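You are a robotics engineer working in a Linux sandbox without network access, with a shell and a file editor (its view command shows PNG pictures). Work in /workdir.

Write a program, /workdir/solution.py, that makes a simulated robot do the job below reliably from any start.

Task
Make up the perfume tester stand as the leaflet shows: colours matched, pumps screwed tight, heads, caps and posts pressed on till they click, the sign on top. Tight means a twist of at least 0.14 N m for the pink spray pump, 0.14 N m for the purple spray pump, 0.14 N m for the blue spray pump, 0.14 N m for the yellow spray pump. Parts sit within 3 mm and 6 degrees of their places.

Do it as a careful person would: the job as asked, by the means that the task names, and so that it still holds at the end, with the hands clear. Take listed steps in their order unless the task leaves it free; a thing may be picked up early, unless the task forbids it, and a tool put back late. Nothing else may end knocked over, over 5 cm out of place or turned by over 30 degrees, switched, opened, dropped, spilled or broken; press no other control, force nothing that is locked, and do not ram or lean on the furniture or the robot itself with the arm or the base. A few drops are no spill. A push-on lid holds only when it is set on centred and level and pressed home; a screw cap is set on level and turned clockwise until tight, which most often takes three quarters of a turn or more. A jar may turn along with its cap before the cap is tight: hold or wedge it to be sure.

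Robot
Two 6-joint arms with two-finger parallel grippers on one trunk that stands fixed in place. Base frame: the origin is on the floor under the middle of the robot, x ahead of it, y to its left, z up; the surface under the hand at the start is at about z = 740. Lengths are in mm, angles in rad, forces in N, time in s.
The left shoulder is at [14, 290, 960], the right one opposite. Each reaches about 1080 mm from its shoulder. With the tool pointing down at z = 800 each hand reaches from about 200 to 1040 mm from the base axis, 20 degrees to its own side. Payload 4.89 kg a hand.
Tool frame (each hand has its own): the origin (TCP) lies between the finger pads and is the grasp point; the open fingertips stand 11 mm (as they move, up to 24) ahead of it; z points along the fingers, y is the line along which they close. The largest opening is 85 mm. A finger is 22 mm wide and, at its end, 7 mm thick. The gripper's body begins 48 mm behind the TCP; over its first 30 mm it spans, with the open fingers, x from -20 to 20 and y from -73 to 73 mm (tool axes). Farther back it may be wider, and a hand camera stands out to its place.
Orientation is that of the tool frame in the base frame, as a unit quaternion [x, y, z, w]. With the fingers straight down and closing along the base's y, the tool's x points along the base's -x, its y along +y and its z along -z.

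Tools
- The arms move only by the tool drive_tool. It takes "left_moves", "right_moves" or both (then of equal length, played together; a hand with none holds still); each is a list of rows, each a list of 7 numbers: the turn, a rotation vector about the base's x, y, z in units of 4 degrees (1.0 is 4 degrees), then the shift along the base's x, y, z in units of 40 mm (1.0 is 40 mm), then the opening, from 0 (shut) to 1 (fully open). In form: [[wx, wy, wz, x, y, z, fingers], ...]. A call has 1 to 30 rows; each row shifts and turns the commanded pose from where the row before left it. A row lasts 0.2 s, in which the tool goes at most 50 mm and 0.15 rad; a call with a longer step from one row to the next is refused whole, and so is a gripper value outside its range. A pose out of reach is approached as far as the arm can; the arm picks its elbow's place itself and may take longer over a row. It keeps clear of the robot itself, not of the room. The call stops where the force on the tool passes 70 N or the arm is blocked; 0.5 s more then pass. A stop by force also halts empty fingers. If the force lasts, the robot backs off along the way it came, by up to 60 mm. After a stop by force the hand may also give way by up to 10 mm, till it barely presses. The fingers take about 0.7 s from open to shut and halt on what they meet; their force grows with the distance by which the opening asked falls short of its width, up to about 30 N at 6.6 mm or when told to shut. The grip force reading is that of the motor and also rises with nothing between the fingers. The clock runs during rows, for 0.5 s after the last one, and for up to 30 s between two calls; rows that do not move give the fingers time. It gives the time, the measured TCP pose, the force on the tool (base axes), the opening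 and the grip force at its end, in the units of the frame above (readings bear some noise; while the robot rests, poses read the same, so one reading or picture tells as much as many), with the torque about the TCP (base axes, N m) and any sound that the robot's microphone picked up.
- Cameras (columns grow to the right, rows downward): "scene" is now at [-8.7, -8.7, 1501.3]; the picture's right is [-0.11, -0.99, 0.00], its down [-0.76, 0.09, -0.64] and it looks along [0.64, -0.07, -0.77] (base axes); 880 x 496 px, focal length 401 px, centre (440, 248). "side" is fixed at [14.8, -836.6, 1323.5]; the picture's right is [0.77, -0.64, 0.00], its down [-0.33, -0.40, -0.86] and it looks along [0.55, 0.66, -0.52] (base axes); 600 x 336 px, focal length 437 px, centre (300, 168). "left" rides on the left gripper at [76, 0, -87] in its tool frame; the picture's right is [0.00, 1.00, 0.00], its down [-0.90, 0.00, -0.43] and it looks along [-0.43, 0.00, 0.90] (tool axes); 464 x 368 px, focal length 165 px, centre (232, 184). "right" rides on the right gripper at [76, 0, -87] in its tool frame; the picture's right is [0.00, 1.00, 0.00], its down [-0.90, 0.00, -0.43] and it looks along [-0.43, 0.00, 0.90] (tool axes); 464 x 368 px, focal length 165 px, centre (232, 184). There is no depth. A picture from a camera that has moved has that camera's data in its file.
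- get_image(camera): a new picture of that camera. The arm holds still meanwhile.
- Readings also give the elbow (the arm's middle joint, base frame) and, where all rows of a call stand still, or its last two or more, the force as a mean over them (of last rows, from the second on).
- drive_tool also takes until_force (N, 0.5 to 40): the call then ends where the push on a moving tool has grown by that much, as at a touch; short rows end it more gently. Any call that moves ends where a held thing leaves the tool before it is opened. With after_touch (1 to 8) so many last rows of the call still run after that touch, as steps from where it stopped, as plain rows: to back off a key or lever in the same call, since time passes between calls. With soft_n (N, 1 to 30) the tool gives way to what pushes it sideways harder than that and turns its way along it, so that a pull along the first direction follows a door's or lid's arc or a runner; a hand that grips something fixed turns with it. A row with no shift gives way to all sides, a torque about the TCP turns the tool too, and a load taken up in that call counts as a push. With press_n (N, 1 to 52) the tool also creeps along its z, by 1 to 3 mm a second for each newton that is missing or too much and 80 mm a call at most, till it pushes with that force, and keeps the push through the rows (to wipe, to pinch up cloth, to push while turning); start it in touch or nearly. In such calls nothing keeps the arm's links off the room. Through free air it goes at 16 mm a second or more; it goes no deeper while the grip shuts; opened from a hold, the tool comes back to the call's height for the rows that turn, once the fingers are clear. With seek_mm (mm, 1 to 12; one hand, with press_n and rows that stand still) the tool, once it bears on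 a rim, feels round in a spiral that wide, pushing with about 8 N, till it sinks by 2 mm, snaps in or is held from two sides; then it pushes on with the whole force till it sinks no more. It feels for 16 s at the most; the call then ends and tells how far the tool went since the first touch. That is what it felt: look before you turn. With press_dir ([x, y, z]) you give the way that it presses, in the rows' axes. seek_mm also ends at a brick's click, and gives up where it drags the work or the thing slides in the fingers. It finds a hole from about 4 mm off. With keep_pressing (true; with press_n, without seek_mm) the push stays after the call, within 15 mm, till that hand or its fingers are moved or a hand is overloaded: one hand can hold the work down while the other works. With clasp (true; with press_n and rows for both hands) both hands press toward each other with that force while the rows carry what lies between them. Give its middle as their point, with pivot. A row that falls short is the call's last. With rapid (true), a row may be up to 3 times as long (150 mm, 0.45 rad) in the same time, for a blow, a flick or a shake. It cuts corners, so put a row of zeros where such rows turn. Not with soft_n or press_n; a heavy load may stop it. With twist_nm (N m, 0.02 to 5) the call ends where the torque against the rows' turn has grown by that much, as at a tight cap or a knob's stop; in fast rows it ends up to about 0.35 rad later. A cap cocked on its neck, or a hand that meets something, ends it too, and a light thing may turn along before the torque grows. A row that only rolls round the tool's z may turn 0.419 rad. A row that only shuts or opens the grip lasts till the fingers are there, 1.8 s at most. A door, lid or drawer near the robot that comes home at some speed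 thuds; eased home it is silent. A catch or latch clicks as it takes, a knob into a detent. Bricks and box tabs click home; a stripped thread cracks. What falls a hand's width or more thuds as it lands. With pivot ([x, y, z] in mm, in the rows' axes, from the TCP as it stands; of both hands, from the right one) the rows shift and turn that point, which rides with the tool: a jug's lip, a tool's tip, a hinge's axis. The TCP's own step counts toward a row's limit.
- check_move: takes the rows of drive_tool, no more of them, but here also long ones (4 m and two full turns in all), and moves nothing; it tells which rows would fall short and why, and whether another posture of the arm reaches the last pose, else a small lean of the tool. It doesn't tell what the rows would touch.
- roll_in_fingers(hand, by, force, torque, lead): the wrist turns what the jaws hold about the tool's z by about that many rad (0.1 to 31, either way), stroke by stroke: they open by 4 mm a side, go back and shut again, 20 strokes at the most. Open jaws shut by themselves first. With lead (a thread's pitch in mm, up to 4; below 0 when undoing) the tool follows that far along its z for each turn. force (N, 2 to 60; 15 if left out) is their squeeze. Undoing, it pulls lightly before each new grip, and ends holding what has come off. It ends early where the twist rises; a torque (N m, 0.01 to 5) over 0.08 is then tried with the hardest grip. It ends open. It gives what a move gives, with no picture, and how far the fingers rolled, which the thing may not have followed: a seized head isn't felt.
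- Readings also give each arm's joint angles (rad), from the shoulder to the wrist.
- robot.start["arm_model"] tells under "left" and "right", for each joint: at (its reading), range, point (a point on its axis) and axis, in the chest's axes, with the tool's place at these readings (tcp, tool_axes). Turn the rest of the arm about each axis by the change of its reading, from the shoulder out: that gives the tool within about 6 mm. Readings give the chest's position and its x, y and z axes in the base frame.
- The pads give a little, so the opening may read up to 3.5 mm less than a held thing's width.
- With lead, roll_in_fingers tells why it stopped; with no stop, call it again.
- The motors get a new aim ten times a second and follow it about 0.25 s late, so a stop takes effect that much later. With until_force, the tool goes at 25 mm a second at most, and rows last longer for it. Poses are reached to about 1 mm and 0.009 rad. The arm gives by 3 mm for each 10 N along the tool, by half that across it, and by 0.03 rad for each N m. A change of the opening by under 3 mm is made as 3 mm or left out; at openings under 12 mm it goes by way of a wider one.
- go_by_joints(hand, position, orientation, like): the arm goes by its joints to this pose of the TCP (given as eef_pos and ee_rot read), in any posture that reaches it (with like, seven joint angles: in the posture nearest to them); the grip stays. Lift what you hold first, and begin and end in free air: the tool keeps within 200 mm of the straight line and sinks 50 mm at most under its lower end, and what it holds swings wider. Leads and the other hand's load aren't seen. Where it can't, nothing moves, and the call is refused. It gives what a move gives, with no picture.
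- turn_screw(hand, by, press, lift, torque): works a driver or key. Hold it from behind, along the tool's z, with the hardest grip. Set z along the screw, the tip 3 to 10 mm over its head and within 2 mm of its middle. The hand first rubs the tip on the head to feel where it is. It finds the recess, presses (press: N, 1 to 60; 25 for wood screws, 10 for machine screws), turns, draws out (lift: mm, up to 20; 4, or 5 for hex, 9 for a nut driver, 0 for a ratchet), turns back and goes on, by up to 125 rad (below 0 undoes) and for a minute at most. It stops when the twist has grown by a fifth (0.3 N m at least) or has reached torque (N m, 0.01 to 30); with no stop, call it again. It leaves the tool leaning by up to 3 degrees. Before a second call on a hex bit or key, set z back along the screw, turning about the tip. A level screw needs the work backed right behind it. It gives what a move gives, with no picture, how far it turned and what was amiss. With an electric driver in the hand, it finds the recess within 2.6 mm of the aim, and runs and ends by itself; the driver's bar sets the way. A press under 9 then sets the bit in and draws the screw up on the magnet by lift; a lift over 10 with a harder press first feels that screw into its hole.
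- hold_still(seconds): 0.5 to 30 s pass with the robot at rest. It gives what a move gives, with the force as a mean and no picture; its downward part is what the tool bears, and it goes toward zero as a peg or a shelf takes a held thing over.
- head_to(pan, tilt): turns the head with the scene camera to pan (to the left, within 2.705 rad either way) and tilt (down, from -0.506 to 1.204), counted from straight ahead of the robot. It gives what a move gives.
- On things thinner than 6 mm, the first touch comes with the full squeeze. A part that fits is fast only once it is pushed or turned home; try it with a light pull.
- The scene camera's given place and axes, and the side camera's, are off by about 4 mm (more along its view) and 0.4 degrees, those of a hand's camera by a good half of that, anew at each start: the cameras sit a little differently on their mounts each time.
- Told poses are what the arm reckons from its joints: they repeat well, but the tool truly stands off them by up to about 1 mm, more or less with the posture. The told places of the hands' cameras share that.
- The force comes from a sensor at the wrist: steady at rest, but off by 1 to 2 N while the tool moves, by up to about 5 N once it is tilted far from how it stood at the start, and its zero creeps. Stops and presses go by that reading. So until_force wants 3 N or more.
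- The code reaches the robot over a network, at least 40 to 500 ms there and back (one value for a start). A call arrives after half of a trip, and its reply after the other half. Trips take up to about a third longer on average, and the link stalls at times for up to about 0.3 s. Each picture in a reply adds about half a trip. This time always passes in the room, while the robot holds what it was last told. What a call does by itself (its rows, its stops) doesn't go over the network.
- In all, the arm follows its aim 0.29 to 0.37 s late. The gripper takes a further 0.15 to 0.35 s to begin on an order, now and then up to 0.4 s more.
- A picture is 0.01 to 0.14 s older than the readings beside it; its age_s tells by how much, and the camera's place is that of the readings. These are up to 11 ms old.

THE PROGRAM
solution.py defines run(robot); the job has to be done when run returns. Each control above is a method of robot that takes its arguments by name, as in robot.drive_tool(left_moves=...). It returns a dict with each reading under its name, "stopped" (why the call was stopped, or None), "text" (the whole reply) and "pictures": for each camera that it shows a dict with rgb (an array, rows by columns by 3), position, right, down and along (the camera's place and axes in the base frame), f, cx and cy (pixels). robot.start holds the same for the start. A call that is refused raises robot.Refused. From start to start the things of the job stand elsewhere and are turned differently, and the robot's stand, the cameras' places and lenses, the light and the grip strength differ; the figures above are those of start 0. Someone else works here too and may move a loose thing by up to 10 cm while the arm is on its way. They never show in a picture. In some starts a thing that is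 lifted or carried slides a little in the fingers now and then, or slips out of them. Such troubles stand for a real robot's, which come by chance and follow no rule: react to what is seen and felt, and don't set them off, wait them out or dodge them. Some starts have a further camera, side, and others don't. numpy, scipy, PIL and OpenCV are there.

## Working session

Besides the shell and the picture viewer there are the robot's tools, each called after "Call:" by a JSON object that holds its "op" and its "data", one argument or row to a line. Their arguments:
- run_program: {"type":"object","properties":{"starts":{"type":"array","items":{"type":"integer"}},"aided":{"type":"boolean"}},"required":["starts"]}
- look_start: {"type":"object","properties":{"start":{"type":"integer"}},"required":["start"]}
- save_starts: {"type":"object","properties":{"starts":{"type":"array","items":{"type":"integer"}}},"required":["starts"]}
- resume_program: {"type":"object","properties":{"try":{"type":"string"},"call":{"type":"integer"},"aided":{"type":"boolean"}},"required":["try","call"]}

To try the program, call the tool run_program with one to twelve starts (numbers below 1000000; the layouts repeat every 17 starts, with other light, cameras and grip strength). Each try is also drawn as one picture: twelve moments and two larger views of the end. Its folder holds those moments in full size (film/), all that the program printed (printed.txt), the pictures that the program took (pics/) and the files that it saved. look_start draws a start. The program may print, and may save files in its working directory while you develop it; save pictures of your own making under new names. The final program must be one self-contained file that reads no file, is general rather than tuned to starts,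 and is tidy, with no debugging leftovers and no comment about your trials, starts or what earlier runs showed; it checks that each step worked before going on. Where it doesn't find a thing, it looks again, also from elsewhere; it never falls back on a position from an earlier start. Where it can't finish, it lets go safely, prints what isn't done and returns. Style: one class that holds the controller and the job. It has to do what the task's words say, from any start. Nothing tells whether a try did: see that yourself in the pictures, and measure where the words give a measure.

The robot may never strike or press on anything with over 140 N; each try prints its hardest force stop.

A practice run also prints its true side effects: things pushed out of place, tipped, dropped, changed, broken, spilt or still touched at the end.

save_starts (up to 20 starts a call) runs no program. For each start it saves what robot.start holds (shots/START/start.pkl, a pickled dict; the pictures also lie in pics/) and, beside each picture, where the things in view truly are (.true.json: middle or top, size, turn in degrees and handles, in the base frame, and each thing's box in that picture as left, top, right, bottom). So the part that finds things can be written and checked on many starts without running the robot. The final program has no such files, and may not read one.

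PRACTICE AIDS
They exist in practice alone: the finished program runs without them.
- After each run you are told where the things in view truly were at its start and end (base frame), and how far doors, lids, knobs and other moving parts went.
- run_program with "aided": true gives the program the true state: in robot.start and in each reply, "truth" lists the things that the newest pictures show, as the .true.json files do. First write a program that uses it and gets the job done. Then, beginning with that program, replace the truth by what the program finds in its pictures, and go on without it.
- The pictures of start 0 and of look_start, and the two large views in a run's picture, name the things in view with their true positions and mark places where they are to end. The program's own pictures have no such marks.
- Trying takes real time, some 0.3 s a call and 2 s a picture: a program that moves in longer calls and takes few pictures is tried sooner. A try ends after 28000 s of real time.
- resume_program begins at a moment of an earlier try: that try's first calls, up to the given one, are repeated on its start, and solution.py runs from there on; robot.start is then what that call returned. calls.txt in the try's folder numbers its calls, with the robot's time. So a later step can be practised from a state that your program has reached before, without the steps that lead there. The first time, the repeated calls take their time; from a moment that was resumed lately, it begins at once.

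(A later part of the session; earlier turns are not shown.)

Call:
{"op": "run_program", "data": {
  "starts": [247,248,249,250,251,252,253,254,255,256,257,258]
}}

```text
start 247: the program ran to its end; ended at 1633 s after 585 calls; force stops 0; side effects: none; picture: runs/031_start247/film.png
truly, at the start (base frame, mm): tester stand middle [473.0, -118.0, 755.0], turned -101.0 degrees; pink perfume bottle middle [429.0, 175.0, 782.0], turned -84.0 degrees; purple perfume bottle middle [460.0, 239.0, 782.0], turned -146.0 degrees; blue perfume bottle middle [552.0, 181.0, 782.0], turned 16.0 degrees; yellow perfume bottle middle [685.0, 83.0, 782.0], turned 6.0 degrees; scent sign middle [653.0, -83.0, 765.0], turned -72.0 degrees; pink spray pump middle [501.0, -479.0, 755.0], turned 118.0 degrees; pink spray head middle [413.0, -427.0, 748.0], turned -130.0 degrees; pink dust cap middle [478.0, -374.0, 756.0], turned -115.0 degrees; purple spray pump middle [704.0, -433.0, 755.0], turned 88.0 degrees; purple spray head middle [437.0, -480.0, 748.0], turned 0.0 degrees; purple dust cap middle [535.0, -314.0, 756.0], turned -161.0 degrees; blue spray pump middle [712.0, -294.0, 755.0], turned -37.0 degrees; blue spray head middle [440.0, -591.0, 748.0], turned 104.0 degrees; blue dust cap middle [347.0, -438.0, 756.0], turned -62.0 degrees; yellow spray pump middle [690.0, -562.0, 755.0], turned 57.0 degrees
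truly, at the end (base frame, mm): tester stand middle [474.0, -118.0, 755.0], turned -101.0 degrees; pink perfume bottle middle [469.0, -9.0, 790.0], turned -100.0 degrees; purple perfume bottle middle [457.0, -78.0, 790.0], turned 79.0 degrees; blue perfume bottle middle [444.0, -147.0, 790.0], turned -100.0 degrees; yellow perfume bottle middle [431.0, -216.0, 790.0], turned -11.0 degrees; scent sign middle [522.0, -127.0, 910.0], turned 79.0 degrees; pink spray pump middle [469.0, -9.0, 809.0], turned -158.0 degrees; pink spray head middle [469.0, -9.0, 856.0], turned -35.0 degrees; pink dust cap middle [469.0, -9.0, 855.0], turned -35.0 degrees; purple spray pump middle [457.0, -78.0, 809.0], turned -10.0 degrees; purple spray head middle [458.0, -78.0, 856.0], turned -176.0 degrees; purple dust cap middle [457.0, -78.0, 855.0], turned -156.0 degrees; blue spray pump middle [444.0, -147.0, 809.0], turned -27.0 degrees; blue spray head middle [444.0, -147.0, 856.0], turned -4.0 degrees; blue dust cap middle [444.0, -147.0, 855.0], turned -103.0 degrees; yellow spray pump middle [431.0, -216.0, 809.0], turned 142.0 degrees
The stand is made up.

start 248: the program ran to its end; ended at 2100 s after 682 calls; force stops 0; side effects: none; picture: runs/031_start248/film.png
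truly, at the start (base frame, mm): tester stand middle [509.0, -46.0, 755.0], turned 84.0 degrees; pink perfume bottle middle [676.0, 135.0, 782.0], turned 78.0 degrees; purple perfume bottle middle [514.0, 152.0, 782.0], turned 145.0 degrees; blue perfume bottle middle [388.0, -205.0, 782.0], turned -158.0 degrees; yellow perfume bottle middle [516.0, 412.0, 782.0], turned 89.0 degrees; scent sign middle [746.0, -21.0, 765.0], turned -59.0 degrees; pink spray pump middle [561.0, -292.0, 755.0], turned -59.0 degrees; pink spray head middle [528.0, -415.0, 748.0], turned 46.0 degrees; pink dust cap middle [595.0, -455.0, 756.0], turned -13.0 degrees; purple spray pump middle [455.0, -346.0, 755.0], turned 114.0 degrees; purple spray head middle [760.0, -197.0, 748.0], turned -75.0 degrees; purple dust cap middle [437.0, -488.0, 756.0], turned -154.0 degrees; blue spray pump middle [756.0, -252.0, 755.0], turned -176.0 degrees; blue spray head middle [867.0, -443.0, 748.0], turned 163.0 degrees; blue dust cap middle [675.0, -202.0, 756.0], turned -10.0 degrees; yellow spray pump middle [575.0, -572.0, 755.0], turned 140.0 degrees
truly, at the end (base frame, mm): tester stand middle [509.0, -46.0, 755.0], turned 84.0 degrees; pink perfume bottle middle [522.0, -153.0, 790.0], turned -96.0 degrees; purple perfume bottle middle [529.0, -83.0, 790.0], turned 86.0 degrees; blue perfume bottle middle [536.0, -13.0, 790.0], turned -5.0 degrees; yellow perfume bottle middle [543.0, 56.0, 790.0], turned -4.0 degrees; scent sign middle [746.0, -21.0, 765.0], turned -59.0 degrees; pink spray pump middle [522.0, -153.0, 809.0], turned 129.0 degrees; pink spray head middle [522.0, -153.0, 856.0], turned 123.0 degrees; pink dust cap middle [595.0, -455.0, 756.0], turned -13.0 degrees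; purple spray pump middle [529.0, -83.0, 809.0], turned 177.0 degrees; purple spray head middle [529.0, -83.0, 856.0], turned -1.0 degrees; purple dust cap middle [437.0, -488.0, 756.0], turned -154.0 degrees; blue spray pump middle [536.0, -13.0, 809.0], turned 168.0 degrees; blue spray head middle [532.0, -56.0, 778.0], turned 176.0 degrees; blue dust cap middle [675.0, -202.0, 756.0], turned -10.0 degrees; yellow spray pump middle [543.0, 56.0, 809.0], turned -168.0 degrees
pink pump: it has moved
blue head: it isn't on its seat
yellow head: stopped in row 25 (right hand): the held thing left the tool; the commanded pose is now the measured one
yellow head: stopped in row 7 (right hand): the held thing left the tool; the commanded pose is now the measured one
yellow head: stopped in row 15 (right hand): the held thing left the tool; the commanded pose is now the measured one
blue head: there is no way to take it
blue head: there is no way to take it
blue head: there is no way to take it
blue head: there is no way to take it
blue head: there is no way to take it
blue head: there is no way to take it
blue head: there is no way to take it
Not done: blue head, pink cap, purple cap, blue cap, yellow cap, the post, the post, the sign

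start 249: the program ran to its end; ended at 1564 s after 656 calls; force stops 0; side effects: none; picture: runs/031_start249/film.png
truly, at the start (base frame, mm): tester stand middle [676.0, -90.0, 755.0], turned 99.0 degrees; pink perfume bottle middle [591.0, 193.0, 782.0], turned -57.0 degrees; purple perfume bottle middle [585.0, 112.0, 782.0], turned -83.0 degrees; blue perfume bottle middle [518.0, 43.0, 782.0], turned 127.0 degrees; yellow perfume bottle middle [828.0, 179.0, 782.0], turned -70.0 degrees; scent sign middle [825.0, -58.0, 765.0], turned -84.0 degrees; pink spray pump middle [908.0, -384.0, 755.0], turned -1.0 degrees; pink spray head middle [533.0, -318.0, 748.0], turned 177.0 degrees; pink dust cap middle [589.0, -532.0, 756.0], turned -69.0 degrees; purple spray pump middle [877.0, -519.0, 755.0], turned -75.0 degrees; purple spray head middle [672.0, -286.0, 748.0], turned -103.0 degrees; purple dust cap middle [500.0, -521.0, 756.0], turned -24.0 degrees; blue spray pump middle [828.0, -257.0, 755.0], turned -153.0 degrees; blue spray head middle [492.0, -450.0, 748.0], turned -87.0 degrees; blue dust cap middle [534.0, -234.0, 756.0], turned 114.0 degrees; yellow spray pump middle [604.0, -436.0, 755.0], turned -92.0 degrees
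truly, at the end (base frame, mm): tester stand middle [676.0, -90.0, 755.0], turned 99.0 degrees; pink perfume bottle middle [716.0, -191.0, 790.0], turned -171.0 degrees; purple perfume bottle middle [706.0, -121.0, 790.0], turned -79.0 degrees; blue perfume bottle middle [694.0, -53.0, 790.0], turned 99.0 degrees; yellow perfume bottle middle [684.0, 17.0, 790.0], turned -170.0 degrees; scent sign middle [628.0, -97.0, 910.0], turned -81.0 degrees; pink spray pump middle [716.0, -191.0, 809.0], turned -174.0 degrees; pink spray head middle [716.0, -191.0, 856.0], turned 59.0 degrees; pink dust cap middle [716.0, -191.0, 855.0], turned -171.0 degrees; purple spray pump middle [706.0, -121.0, 809.0], turned -147.0 degrees; purple dust cap middle [706.0, -121.0, 855.0], turned -95.0 degrees; blue spray pump middle [694.0, -53.0, 809.0], turned 170.0 degrees; blue spray head middle [694.0, -53.0, 856.0], turned -134.0 degrees; blue dust cap middle [694.0, -53.0, 855.0], turned -146.0 degrees; yellow spray pump middle [684.0, 17.0, 809.0], turned -167.0 degrees; yellow spray head middle [684.0, 17.0, 856.0], turned -132.0 degrees
The stand is made up.

start 250: the program ran to its end; ended at 1467 s after 598 calls; force stops 0; side effects: none; picture: runs/031_start250/film.png
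truly, at the start (base frame, mm): tester stand middle [527.0, -113.0, 755.0], turned -93.0 degrees; pink perfume bottle middle [645.0, 284.0, 782.0], turned 160.0 degrees; purple perfume bottle middle [711.0, 75.0, 782.0], turned 130.0 degrees; blue perfume bottle middle [413.0, 56.0, 782.0], turned -80.0 degrees; yellow perfume bottle middle [584.0, 107.0, 782.0], turned 158.0 degrees; scent sign middle [788.0, -26.0, 765.0], turned -85.0 degrees; pink spray pump middle [672.0, -101.0, 755.0], turned 56.0 degrees; pink spray head middle [409.0, -481.0, 748.0], turned -102.0 degrees; pink dust cap middle [687.0, -252.0, 756.0], turned -57.0 degrees; purple spray pump middle [744.0, -241.0, 755.0], turned 101.0 degrees; purple spray head middle [534.0, -329.0, 748.0], turned -134.0 degrees; purple dust cap middle [529.0, -621.0, 756.0], turned -9.0 degrees; blue spray pump middle [503.0, -430.0, 755.0], turned -119.0 degrees; blue dust cap middle [409.0, -255.0, 756.0], turned -97.0 degrees; yellow spray pump middle [542.0, -556.0, 755.0], turned 171.0 degrees; yellow spray head middle [489.0, -334.0, 748.0], turned -148.0 degrees
truly, at the end (base frame, mm): tester stand middle [527.0, -113.0, 755.0], turned -93.0 degrees; pink perfume bottle middle [508.0, -7.0, 790.0], turned 88.0 degrees; purple perfume bottle middle [504.0, -77.0, 790.0], turned 89.0 degrees; blue perfume bottle middle [501.0, -147.0, 790.0], turned -2.0 degrees; yellow perfume bottle middle [498.0, -216.0, 790.0], turned 88.0 degrees; scent sign middle [575.0, -115.0, 910.0], turned -93.0 degrees; pink spray pump middle [508.0, -7.0, 809.0], turned 163.0 degrees; pink spray head middle [508.0, -7.0, 856.0], turned 132.0 degrees; pink dust cap middle [508.0, -7.0, 855.0], turned -118.0 degrees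; purple spray pump middle [504.0, -77.0, 809.0], turned -11.0 degrees; purple spray head middle [504.0, -77.0, 856.0], turned -16.0 degrees; purple dust cap middle [504.0, -77.0, 855.0], turned 150.0 degrees; blue spray pump middle [501.0, -147.0, 809.0], turned -107.0 degrees; blue dust cap middle [501.0, -147.0, 855.0], turned -72.0 degrees; yellow spray pump middle [498.0, -216.0, 809.0], turned -85.0 degrees; yellow spray head middle [498.0, -216.0, 856.0], turned 144.0 degrees
The stand is made up.

start 251: the program ran to its end; ended at 1635 s after 611 calls; force stops 0; side effects: none; picture: runs/031_start251/film.png
truly, at the start (base frame, mm): tester stand middle [435.0, -109.0, 755.0], turned -90.0 degrees; pink perfume bottle middle [564.0, 24.0, 782.0], turned 86.0 degrees; purple perfume bottle middle [403.0, 120.0, 782.0], turned -159.0 degrees; blue perfume bottle middle [683.0, 214.0, 782.0], turned 92.0 degrees; yellow perfume bottle middle [734.0, 299.0, 782.0], turned -41.0 degrees; scent sign middle [723.0, -1.0, 765.0], turned 78.0 degrees; pink spray pump middle [580.0, -109.0, 755.0], turned 107.0 degrees; pink spray head middle [639.0, -163.0, 748.0], turned -57.0 degrees; pink dust cap middle [396.0, -363.0, 756.0], turned -121.0 degrees; purple spray pump middle [863.0, -424.0, 755.0], turned 97.0 degrees; purple spray head middle [838.0, -332.0, 748.0], turned -127.0 degrees; purple dust cap middle [597.0, -299.0, 756.0], turned -87.0 degrees; blue spray pump middle [757.0, -461.0, 755.0], turned -21.0 degrees; blue spray head middle [563.0, -183.0, 748.0], turned 161.0 degrees; blue dust cap middle [501.0, -396.0, 756.0], turned -5.0 degrees; yellow spray pump middle [763.0, -196.0, 755.0], turned -12.0 degrees
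truly, at the end (base frame, mm): tester stand middle [435.0, -109.0, 755.0], turned -91.0 degrees; pink perfume bottle middle [413.0, -4.0, 790.0], turned 0.0 degrees; purple perfume bottle middle [412.0, -75.0, 790.0], turned 90.0 degrees; blue perfume bottle middle [411.0, -145.0, 790.0], turned -90.0 degrees; yellow perfume bottle middle [411.0, -215.0, 790.0], turned 180.0 degrees; scent sign middle [484.0, -110.0, 910.0], turned 90.0 degrees; pink spray pump middle [413.0, -4.0, 809.0], turned 1.0 degrees; pink spray head middle [413.0, -4.0, 856.0], turned -88.0 degrees; pink dust cap middle [413.0, -4.0, 855.0], turned -126.0 degrees; purple spray pump middle [412.0, -75.0, 809.0], turned -14.0 degrees; purple dust cap middle [412.0, -75.0, 855.0], turned 41.0 degrees; blue spray pump middle [411.0, -145.0, 809.0], turned -90.0 degrees; blue spray head middle [411.0, -145.0, 856.0], turned 33.0 degrees; blue dust cap middle [411.0, -145.0, 855.0], turned -129.0 degrees; yellow spray pump middle [411.0, -215.0, 809.0], turned -75.0 degrees; yellow spray head middle [411.0, -215.0, 856.0], turned 126.0 degrees
The stand is made up.

start 252: the program ran to its end; ended at 1428 s after 596 calls; force stops 0; side effects: none; picture: runs/031_start252/film.png
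truly, at the start (base frame, mm): tester stand middle [615.0, -104.0, 755.0], turned -5.0 degrees; pink perfume bottle middle [593.0, 135.0, 782.0], turned -112.0 degrees; purple perfume bottle middle [624.0, 243.0, 782.0], turned 1.0 degrees; blue perfume bottle middle [790.0, 60.0, 782.0], turned 82.0 degrees; yellow perfume bottle middle [514.0, 32.0, 782.0], turned 140.0 degrees; scent sign middle [850.0, 65.0, 765.0], turned 87.0 degrees; pink spray pump middle [849.0, -238.0, 755.0], turned -82.0 degrees; pink spray head middle [565.0, -228.0, 748.0], turned 12.0 degrees; pink dust cap middle [702.0, -239.0, 756.0], turned 96.0 degrees; purple spray pump middle [794.0, -142.0, 755.0], turned 58.0 degrees; purple spray head middle [678.0, -398.0, 748.0], turned 146.0 degrees; purple dust cap middle [895.0, -455.0, 756.0], turned -119.0 degrees; blue spray pump middle [527.0, -387.0, 755.0], turned -48.0 degrees; blue spray head middle [946.0, -340.0, 748.0], turned 37.0 degrees; blue dust cap middle [651.0, -247.0, 756.0], turned -66.0 degrees; yellow spray pump middle [543.0, -488.0, 755.0], turned 17.0 degrees
truly, at the end (base frame, mm): tester stand middle [615.0, -104.0, 755.0], turned -5.0 degrees; pink perfume bottle middle [509.0, -119.0, 790.0], turned 176.0 degrees; purple perfume bottle middle [579.0, -124.0, 790.0], turned 85.0 degrees; blue perfume bottle middle [649.0, -131.0, 790.0], turned 86.0 degrees; yellow perfume bottle middle [718.0, -137.0, 790.0], turned 176.0 degrees; scent sign middle [620.0, -57.0, 910.0], turned 175.0 degrees; pink spray pump middle [509.0, -119.0, 809.0], turned 176.0 degrees; pink dust cap middle [509.0, -119.0, 855.0], turned 29.0 degrees; purple spray pump middle [579.0, -124.0, 809.0], turned 89.0 degrees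; purple spray head middle [579.0, -124.0, 856.0], turned -114.0 degrees; purple dust cap middle [579.0, -124.0, 855.0], turned -99.0 degrees; blue spray pump middle [649.0, -131.0, 809.0], turned -157.0 degrees; blue spray head middle [649.0, -131.0, 856.0], turned 79.0 degrees; blue dust cap middle [649.0, -131.0, 855.0], turned -115.0 degrees; yellow spray pump middle [718.0, -137.0, 809.0], turned -151.0 degrees; yellow dust cap middle [718.0, -137.0, 855.0], turned -90.0 degrees
The stand is made up.

start 253: the program ran to its end; ended at 1908 s after 682 calls; force stops 0; side effects: none; picture: runs/031_start253/film.png
truly, at the start (base frame, mm): tester stand middle [537.0, -47.0, 755.0], turned -138.0 degrees; pink perfume bottle middle [496.0, 140.0, 782.0], turned 122.0 degrees; purple perfume bottle middle [569.0, 207.0, 782.0], turned -15.0 degrees; blue perfume bottle middle [405.0, 232.0, 782.0], turned 93.0 degrees; yellow perfume bottle middle [646.0, 404.0, 782.0], turned 141.0 degrees; scent sign middle [751.0, 38.0, 765.0], turned 103.0 degrees; pink spray pump middle [618.0, -313.0, 755.0], turned 115.0 degrees; pink spray head middle [423.0, -284.0, 748.0], turned 137.0 degrees; pink dust cap middle [594.0, -401.0, 756.0], turned -81.0 degrees; purple spray pump middle [498.0, -360.0, 755.0], turned 136.0 degrees; purple spray head middle [411.0, -490.0, 748.0], turned -42.0 degrees; purple dust cap middle [550.0, -474.0, 756.0], turned -2.0 degrees; blue spray pump middle [827.0, -443.0, 755.0], turned -146.0 degrees; blue spray head middle [402.0, -325.0, 748.0], turned -66.0 degrees; blue dust cap middle [517.0, -252.0, 756.0], turned -63.0 degrees; yellow spray pump middle [744.0, -328.0, 755.0], turned 175.0 degrees
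truly, at the end (base frame, mm): tester stand middle [537.0, -47.0, 755.0], turned -138.0 degrees; pink perfume bottle middle [599.0, 41.0, 790.0], turned -138.0 degrees; purple perfume bottle middle [547.0, -6.0, 790.0], turned 43.0 degrees; blue perfume bottle middle [495.0, -53.0, 790.0], turned -138.0 degrees; yellow perfume bottle middle [443.0, -100.0, 790.0], turned -138.0 degrees; scent sign middle [569.0, -83.0, 910.0], turned 42.0 degrees; pink spray pump middle [599.0, 41.0, 809.0], turned 155.0 degrees; pink spray head middle [599.0, 41.0, 856.0], turned -22.0 degrees; pink dust cap middle [599.0, 41.0, 855.0], turned 61.0 degrees; purple spray pump middle [547.0, -6.0, 809.0], turned -47.0 degrees; purple spray head middle [547.0, -6.0, 856.0], turned -154.0 degrees; purple dust cap middle [547.0, -6.0, 855.0], turned 75.0 degrees; blue spray pump middle [495.0, -53.0, 809.0], turned -164.0 degrees; blue spray head middle [495.0, -53.0, 856.0], turned 106.0 degrees; blue dust cap middle [495.0, -53.0, 855.0], turned 175.0 degrees; yellow spray pump middle [443.0, -100.0, 809.0], turned 109.0 degrees
pink pump: it has moved
pink pump: something is in the way
The stand is made up.

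start 254: the program ran to its end; ended at 1582 s after 618 calls; force stops 0; side effects: none; picture: runs/031_start254/film.png
truly, at the start (base frame, mm): tester stand middle [678.0, 11.0, 755.0], turned 176.0 degrees; pink perfume bottle middle [567.0, 391.0, 782.0], turned -90.0 degrees; purple perfume bottle middle [925.0, 137.0, 782.0], turned -112.0 degrees; blue perfume bottle middle [703.0, 500.0, 782.0], turned -144.0 degrees; yellow perfume bottle middle [640.0, 325.0, 782.0], turned -32.0 degrees; scent sign middle [872.0, -26.0, 765.0], turned 92.0 degrees; pink spray pump middle [927.0, -371.0, 755.0], turned 39.0 degrees; pink spray head middle [635.0, -424.0, 748.0], turned 137.0 degrees; pink dust cap middle [840.0, -460.0, 756.0], turned 152.0 degrees; purple spray pump middle [870.0, -252.0, 755.0], turned -77.0 degrees; purple spray head middle [626.0, -306.0, 748.0], turned -134.0 degrees; purple dust cap middle [925.0, -168.0, 756.0], turned -34.0 degrees; blue spray pump middle [666.0, -221.0, 755.0], turned -100.0 degrees; blue spray head middle [835.0, -506.0, 748.0], turned 133.0 degrees; blue dust cap middle [706.0, -316.0, 756.0], turned 84.0 degrees; yellow spray pump middle [594.0, -218.0, 755.0], turned -104.0 degrees
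truly, at the end (base frame, mm): tester stand middle [678.0, 11.0, 755.0], turned 176.0 degrees; pink perfume bottle middle [784.0, 27.0, 790.0], turned 87.0 degrees; purple perfume bottle middle [715.0, 32.0, 790.0], turned -94.0 degrees; blue perfume bottle middle [645.0, 38.0, 790.0], turned 177.0 degrees; yellow perfume bottle middle [575.0, 43.0, 790.0], turned -4.0 degrees; scent sign middle [675.0, -37.0, 910.0], turned -4.0 degrees; pink spray pump middle [784.0, 27.0, 809.0], turned -69.0 degrees; pink spray head middle [784.0, 27.0, 856.0], turned -5.0 degrees; pink dust cap middle [784.0, 27.0, 855.0], turned -138.0 degrees; purple spray pump middle [715.0, 32.0, 809.0], turned 115.0 degrees; purple spray head middle [715.0, 32.0, 856.0], turned -39.0 degrees; purple dust cap middle [715.0, 32.0, 855.0], turned -4.0 degrees; blue spray pump middle [645.0, 38.0, 809.0], turned -93.0 degrees; blue spray head middle [645.0, 38.0, 856.0], turned -87.0 degrees; blue dust cap middle [645.0, 38.0, 855.0], turned -168.0 degrees; yellow spray pump middle [575.0, 43.0, 809.0], turned -118.0 degrees
The stand is made up.

start 255: the program ran to its end; ended at 1551 s after 625 calls; force stops 0; side effects: none; picture: runs/031_start255/film.png
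truly, at the start (base frame, mm): tester stand middle [540.0, -130.0, 755.0], turned 104.0 degrees; pink perfume bottle middle [534.0, 92.0, 782.0], turned -8.0 degrees; purple perfume bottle middle [797.0, 362.0, 782.0], turned -41.0 degrees; blue perfume bottle middle [543.0, 329.0, 782.0], turned -146.0 degrees; yellow perfume bottle middle [508.0, 169.0, 782.0], turned 57.0 degrees; scent sign middle [688.0, 145.0, 765.0], turned -179.0 degrees; pink spray pump middle [477.0, -445.0, 755.0], turned 67.0 degrees; pink spray head middle [463.0, -344.0, 748.0], turned 118.0 degrees; pink dust cap middle [786.0, -382.0, 756.0], turned -77.0 degrees; purple spray pump middle [616.0, -464.0, 755.0], turned 93.0 degrees; purple spray head middle [539.0, -323.0, 748.0], turned 175.0 degrees; purple dust cap middle [611.0, -341.0, 756.0], turned 123.0 degrees; blue spray pump middle [833.0, -88.0, 755.0], turned 109.0 degrees; blue dust cap middle [659.0, -605.0, 756.0], turned 32.0 degrees; yellow spray pump middle [726.0, -185.0, 755.0], turned 59.0 degrees; yellow spray head middle [530.0, -578.0, 748.0], turned -155.0 degrees
truly, at the end (base frame, mm): tester stand middle [540.0, -130.0, 755.0], turned 105.0 degrees; pink perfume bottle middle [589.0, -225.0, 790.0], turned 15.0 degrees; purple perfume bottle middle [572.0, -157.0, 790.0], turned 15.0 degrees; blue perfume bottle middle [554.0, -90.0, 790.0], turned 106.0 degrees; yellow perfume bottle middle [537.0, -22.0, 790.0], turned 16.0 degrees; scent sign middle [494.0, -142.0, 910.0], turned 105.0 degrees; pink spray pump middle [589.0, -225.0, 809.0], turned -72.0 degrees; pink spray head middle [589.0, -225.0, 856.0], turned -110.0 degrees; pink dust cap middle [589.0, -225.0, 855.0], turned -82.0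 degrees; purple spray pump middle [572.0, -157.0, 809.0], turned -173.0 degrees; purple dust cap middle [572.0, -157.0, 855.0], turned 108.0 degrees; blue spray pump middle [554.0, -90.0, 809.0], turned -175.0 degrees; blue dust cap middle [554.0, -90.0, 855.0], turned 148.0 degrees; yellow spray pump middle [537.0, -22.0, 809.0], turned 24.0 degrees; yellow spray head middle [537.0, -22.0, 856.0], turned -161.0 degrees; yellow dust cap middle [537.0, -22.0, 855.0], turned 28.0 degrees
yellow pump: it has moved
yellow pump: it has moved
the post: stopped in row 3 (left hand): the held thing left the tool; the commanded pose is now the measured one
The stand is made up.

start 256: the program ran to its end; ended at 1612 s after 608 calls; force stops 0; side effects: none; picture: runs/031_start256/film.png
truly, at the start (base frame, mm): tester stand middle [621.0, 43.0, 755.0], turned -89.0 degrees; pink perfume bottle middle [746.0, 244.0, 782.0], turned -89.0 degrees; purple perfume bottle middle [475.0, 251.0, 782.0], turned -101.0 degrees; blue perfume bottle middle [557.0, 466.0, 782.0], turned 142.0 degrees; yellow perfume bottle middle [680.0, 490.0, 782.0], turned 73.0 degrees; scent sign middle [760.0, 26.0, 765.0], turned 99.0 degrees; pink spray pump middle [481.0, -172.0, 755.0], turned -32.0 degrees; pink spray head middle [650.0, -191.0, 748.0], turned 75.0 degrees; pink dust cap middle [868.0, -293.0, 756.0], turned 19.0 degrees; purple spray pump middle [711.0, -294.0, 793.0], turned 105.0 degrees; purple spray head middle [494.0, 26.0, 748.0], turned 146.0 degrees; purple dust cap middle [470.0, -299.0, 756.0], turned 163.0 degrees; blue spray pump middle [547.0, -483.0, 755.0], turned -9.0 degrees; blue spray head middle [519.0, -52.0, 748.0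], turned -45.0 degrees; blue dust cap middle [587.0, -272.0, 756.0], turned 22.0 degrees; yellow spray pump middle [628.0, -353.0, 755.0], turned -79.0 degrees
truly, at the end (base frame, mm): tester stand middle [621.0, 43.0, 755.0], turned -90.0 degrees; pink perfume bottle middle [597.0, 148.0, 790.0], turned -180.0 degrees; purple perfume bottle middle [597.0, 77.0, 790.0], turned 90.0 degrees; blue perfume bottle middle [597.0, 8.0, 790.0], turned 92.0 degrees; yellow perfume bottle middle [598.0, -63.0, 790.0], turned 1.0 degrees; scent sign middle [670.0, 43.0, 910.0], turned 90.0 degrees; pink spray pump middle [597.0, 148.0, 809.0], turned -160.0 degrees; pink spray head middle [597.0, 148.0, 856.0], turned -153.0 degrees; pink dust cap middle [597.0, 148.0, 855.0], turned 88.0 degrees; purple spray pump middle [597.0, 77.0, 809.0], turned 38.0 degrees; purple spray head middle [597.0, 77.0, 856.0], turned 55.0 degrees; purple dust cap middle [597.0, 77.0, 855.0], turned 29.0 degrees; blue spray pump middle [597.0, 8.0, 809.0], turned -66.0 degrees; blue spray head middle [598.0, 8.0, 856.0], turned 46.0 degrees; blue dust cap middle [597.0, 8.0, 855.0], turned -127.0 degrees; yellow spray pump middle [598.0, -63.0, 809.0], turned 174.0 degrees
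blue pump: it has moved
blue pump: it has moved
The stand is made up.

start 257: the program ran to its end; ended at 1916 s after 742 calls; force stops 0; side effects: none; picture: runs/031_start257/film.png
truly, at the start (base frame, mm): tester stand middle [662.0, -50.0, 755.0], turned -90.0 degrees; pink perfume bottle middle [831.0, 130.0, 782.0], turned 81.0 degrees; purple perfume bottle middle [541.0, 196.0, 782.0], turned 79.0 degrees; blue perfume bottle middle [554.0, 118.0, 782.0], turned 37.0 degrees; yellow perfume bottle middle [651.0, 181.0, 782.0], turned 45.0 degrees; scent sign middle [836.0, -51.0, 765.0], turned 127.0 degrees; pink spray pump middle [555.0, -52.0, 754.0], turned -10.0 degrees; pink spray head middle [574.0, -399.0, 748.0], turned -43.0 degrees; pink dust cap middle [542.0, -261.0, 756.0], turned 40.0 degrees; purple spray pump middle [783.0, -226.0, 755.0], turned -45.0 degrees; purple spray head middle [913.0, -277.0, 748.0], turned -179.0 degrees; purple dust cap middle [675.0, -367.0, 756.0], turned -83.0 degrees; blue spray pump middle [539.0, 18.0, 754.0], turned 160.0 degrees; blue spray head middle [608.0, -328.0, 748.0], turned -95.0 degrees; blue dust cap middle [564.0, -489.0, 756.0], turned -98.0 degrees; yellow spray pump middle [676.0, -271.0, 755.0], turned -62.0 degrees
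truly, at the end (base frame, mm): tester stand middle [663.0, -50.0, 755.0], turned -90.0 degrees; pink perfume bottle middle [640.0, 55.0, 790.0], turned 90.0 degrees; purple perfume bottle middle [638.0, -14.0, 790.0], turned -90.0 degrees; blue perfume bottle middle [639.0, -86.0, 790.0], turned -1.0 degrees; yellow perfume bottle middle [638.0, -155.0, 790.0], turned -1.0 degrees; scent sign middle [711.0, -51.0, 910.0], turned -90.0 degrees; pink spray pump middle [640.0, 55.0, 809.0], turned 172.0 degrees; pink spray head middle [640.0, 55.0, 856.0], turned -173.0 degrees; pink dust cap middle [640.0, 55.0, 855.0], turned -102.0 degrees; purple spray pump middle [638.0, -14.0, 809.0], turned -161.0 degrees; purple spray head middle [638.0, -14.0, 856.0], turned -178.0 degrees; purple dust cap middle [638.0, -14.0, 855.0], turned -77.0 degrees; blue spray pump middle [639.0, -86.0, 809.0], turned 179.0 degrees; blue spray head middle [639.0, -86.0, 856.0], turned 133.0 degrees; blue dust cap middle [639.0, -86.0, 855.0], turned -7.0 degrees; yellow spray pump middle [638.0, -155.0, 809.0], turned 48.0 degrees
pink pump: it isn't fast yet
purple head: it has moved
The stand is made up.

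start 258: the program ran to its end; ended at 1605 s after 618 calls; force stops 0; side effects: none; picture: runs/031_start258/film.png
truly, at the start (base frame, mm): tester stand middle [661.0, -83.0, 755.0], turned -90.0 degrees; pink perfume bottle middle [948.0, 255.0, 782.0], turned 93.0 degrees; purple perfume bottle middle [578.0, 305.0, 782.0], turned 80.0 degrees; blue perfume bottle middle [550.0, 126.0, 782.0], turned -92.0 degrees; yellow perfume bottle middle [795.0, 360.0, 782.0], turned 124.0 degrees; scent sign middle [847.0, -46.0, 765.0], turned -112.0 degrees; pink spray pump middle [788.0, -580.0, 755.0], turned -69.0 degrees; pink spray head middle [571.0, -491.0, 748.0], turned 90.0 degrees; pink dust cap middle [534.0, -11.0, 756.0], turned -152.0 degrees; purple spray pump middle [699.0, -463.0, 755.0], turned -152.0 degrees; purple spray head middle [594.0, -607.0, 748.0], turned -178.0 degrees; purple dust cap middle [855.0, -428.0, 756.0], turned -174.0 degrees; blue spray pump middle [530.0, -195.0, 755.0], turned -133.0 degrees; blue spray head middle [831.0, -360.0, 748.0], turned 42.0 degrees; blue dust cap middle [697.0, -377.0, 756.0], turned -54.0 degrees; yellow spray pump middle [625.0, -284.0, 755.0], turned -54.0 degrees
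truly, at the end (base frame, mm): tester stand middle [661.0, -84.0, 755.0], turned -90.0 degrees; pink perfume bottle middle [637.0, 21.0, 790.0], turned 1.0 degrees; purple perfume bottle middle [637.0, -49.0, 790.0], turned -179.0 degrees; blue perfume bottle middle [638.0, -119.0, 790.0], turned -179.0 degrees; yellow perfume bottle middle [637.0, -189.0, 790.0], turned 1.0 degrees; scent sign middle [709.0, -82.0, 910.0], turned -90.0 degrees; pink spray pump middle [637.0, 21.0, 809.0], turned 86.0 degrees; pink dust cap middle [637.0, 21.0, 855.0], turned 159.0 degrees; purple spray pump middle [637.0, -49.0, 809.0], turned -178.0 degrees; purple dust cap middle [637.0, -49.0, 855.0], turned 148.0 degrees; blue spray pump middle [638.0, -119.0, 809.0], turned 167.0 degrees; blue dust cap middle [638.0, -119.0, 855.0], turned -85.0 degrees; yellow spray pump middle [637.0, -189.0, 809.0], turned -179.0 degrees; yellow dust cap middle [637.0, -189.0, 855.0], turned 8.0 degrees; brass post middle [710.0, -203.0, 830.0], turned 8.0 degrees; brass post middle [709.0, 37.0, 830.0], turned 122.0 degrees
The stand is made up.
```

```bash
cd /workdir; ls runs/031_start248 runs/031_start248/film; ls runs/031_start248/pics | wc -l; ls runs/031_start248/pics | head -6; cmp solution.py runs/031_start248/solution.py && echo same
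```

```text
runs/031_start248:
calls.txt
film
film.png
pics
printed.txt
solution.py

runs/031_start248/film:
00_0s.png
01_46s.png
02_95s.png
03_181s.png
04_280s.png
05_418s.png
06_700s.png
07_938s.png
08_1174s.png
09_1450s.png
10_1703s.png
11_2100s.png
414
000_left.json
000_left.png
000_right.json
000_right.png
000_scene.json
000_scene.png
same
```

View /workdir/runs/031_start248/film.png

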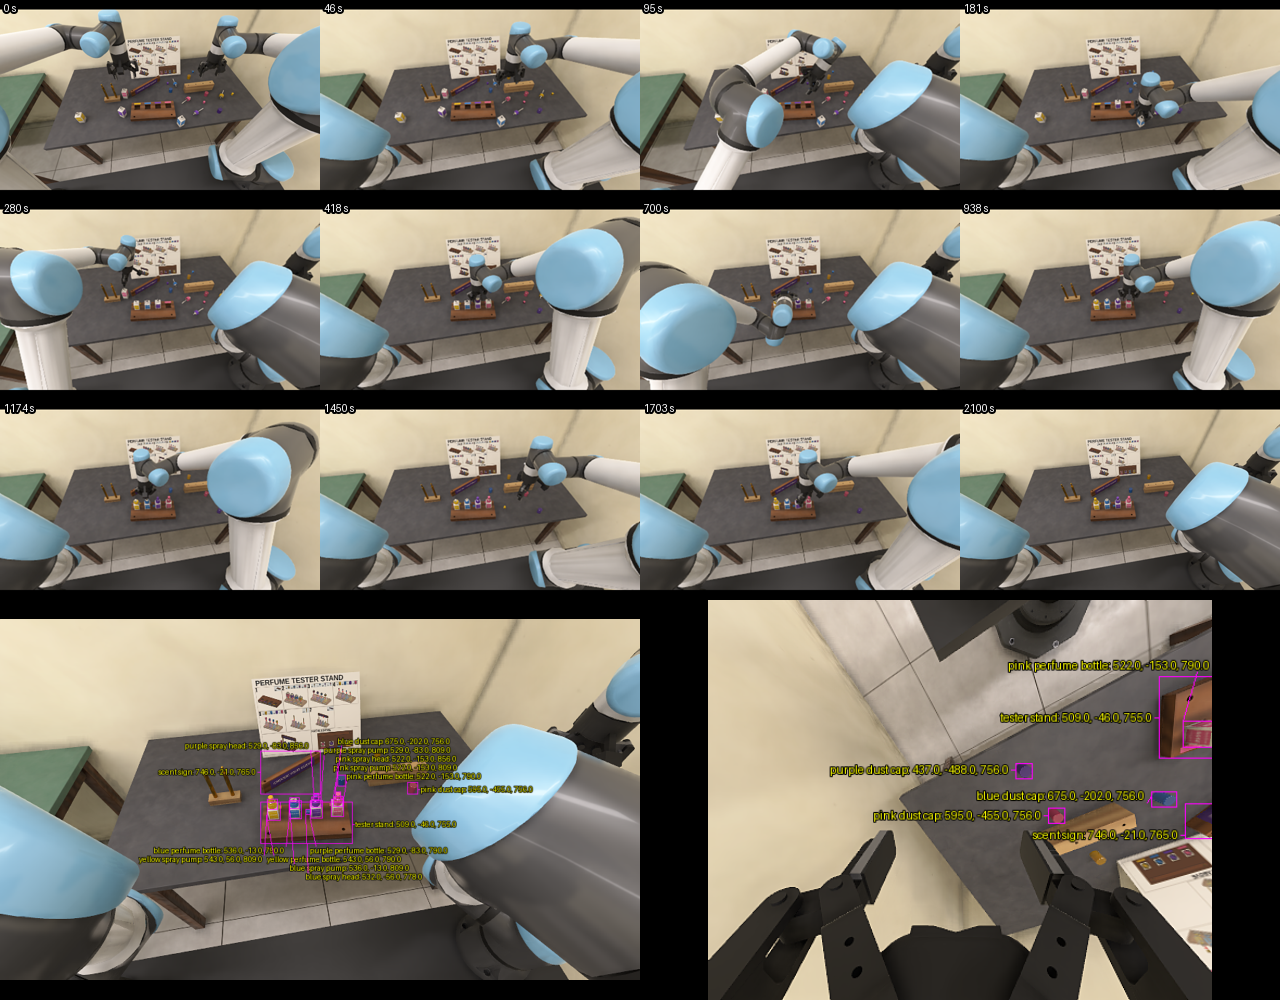

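```bash
cd /workdir && cmp solution.py runs/031_start248/solution.py && echo same && wc solution.py && python -m py_compile solution.py && grep -n "^class \|^def run\|open(\|truth\|pickle" solution.py; ls runs | tail -15; for d in runs/031_start*; do echo "== $d"; tail -n 4 $d/printed.txt | cut -c1-200; done
```

```text
same
 1567 10171 83804 solution.py
599:class Job:
1566:def run(robot):
030_start244
030_start245
030_start246
031_start247
031_start248
031_start249
031_start250
031_start251
031_start252
031_start253
031_start254
031_start255
031_start256
031_start257
031_start258
== runs/031_start247
The stand is made up.
== runs/031_start248
blue head: there is no way to take it
blue head: there is no way to take it
blue head: there is no way to take it
Not done: blue head, pink cap, purple cap, blue cap, yellow cap, the post, the post, the sign
== runs/031_start249
The stand is made up.
== runs/031_start250
The stand is made up.
== runs/031_start251
The stand is made up.
== runs/031_start252
The stand is made up.
== runs/031_start253
pink pump: it has moved
pink pump: something is in the way
The stand is made up.
== runs/031_start254
The stand is made up.
== runs/031_start255
yellow pump: it has moved
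yellow pump: it has moved
the post: stopped in row 3 (left hand): the held thing left the tool; the commanded pose is now the measured one
The stand is made up.
== runs/031_start256
blue pump: it has moved
blue pump: it has moved
The stand is made up.
== runs/031_start257
pink pump: it isn't fast yet
purple head: it has moved
The stand is made up.
== runs/031_start258
The stand is made up.
```

View /workdir/runs/031_start258/film.png

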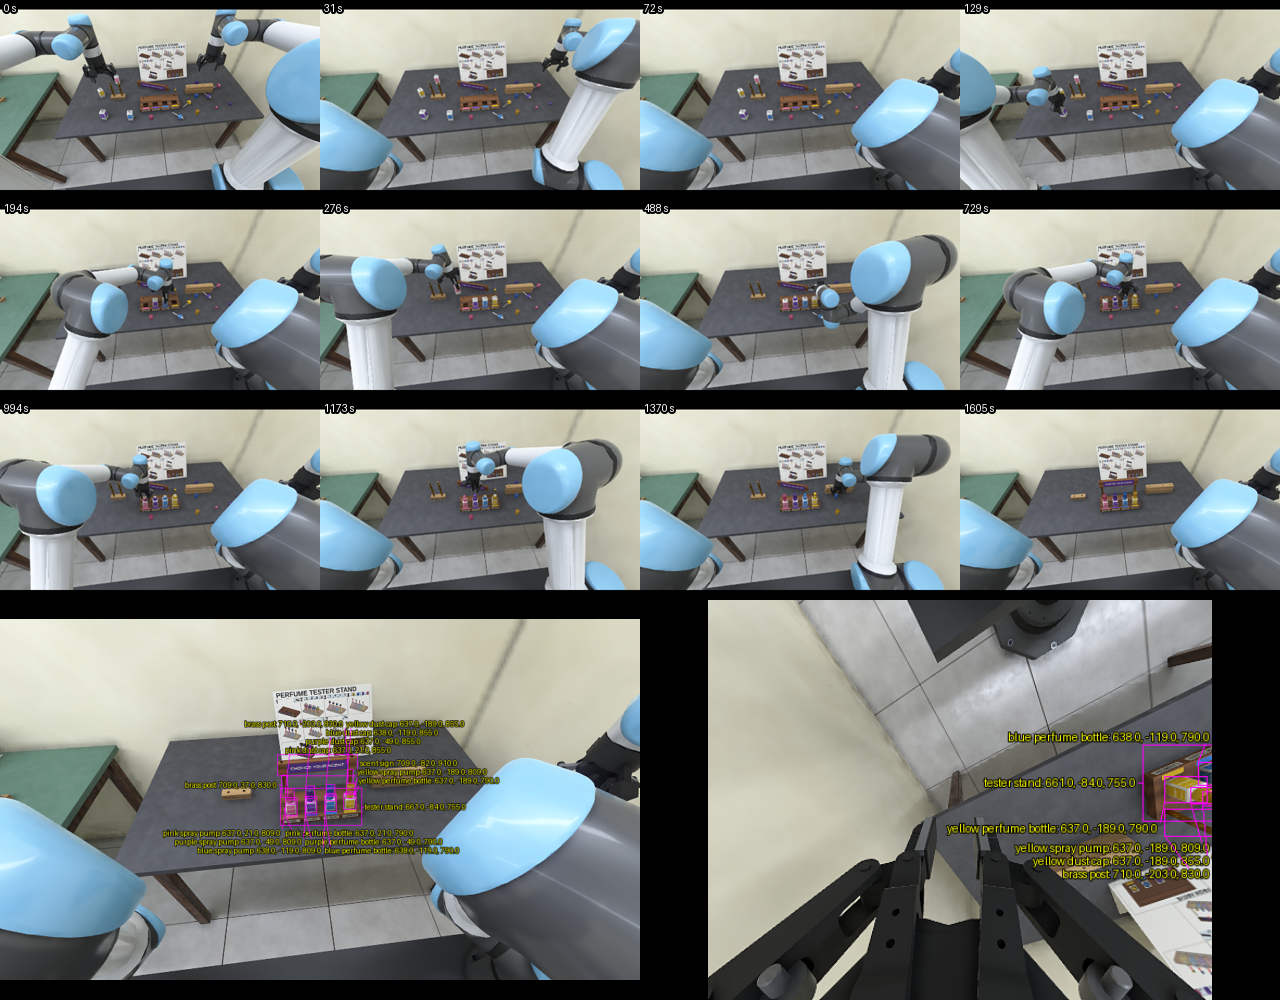

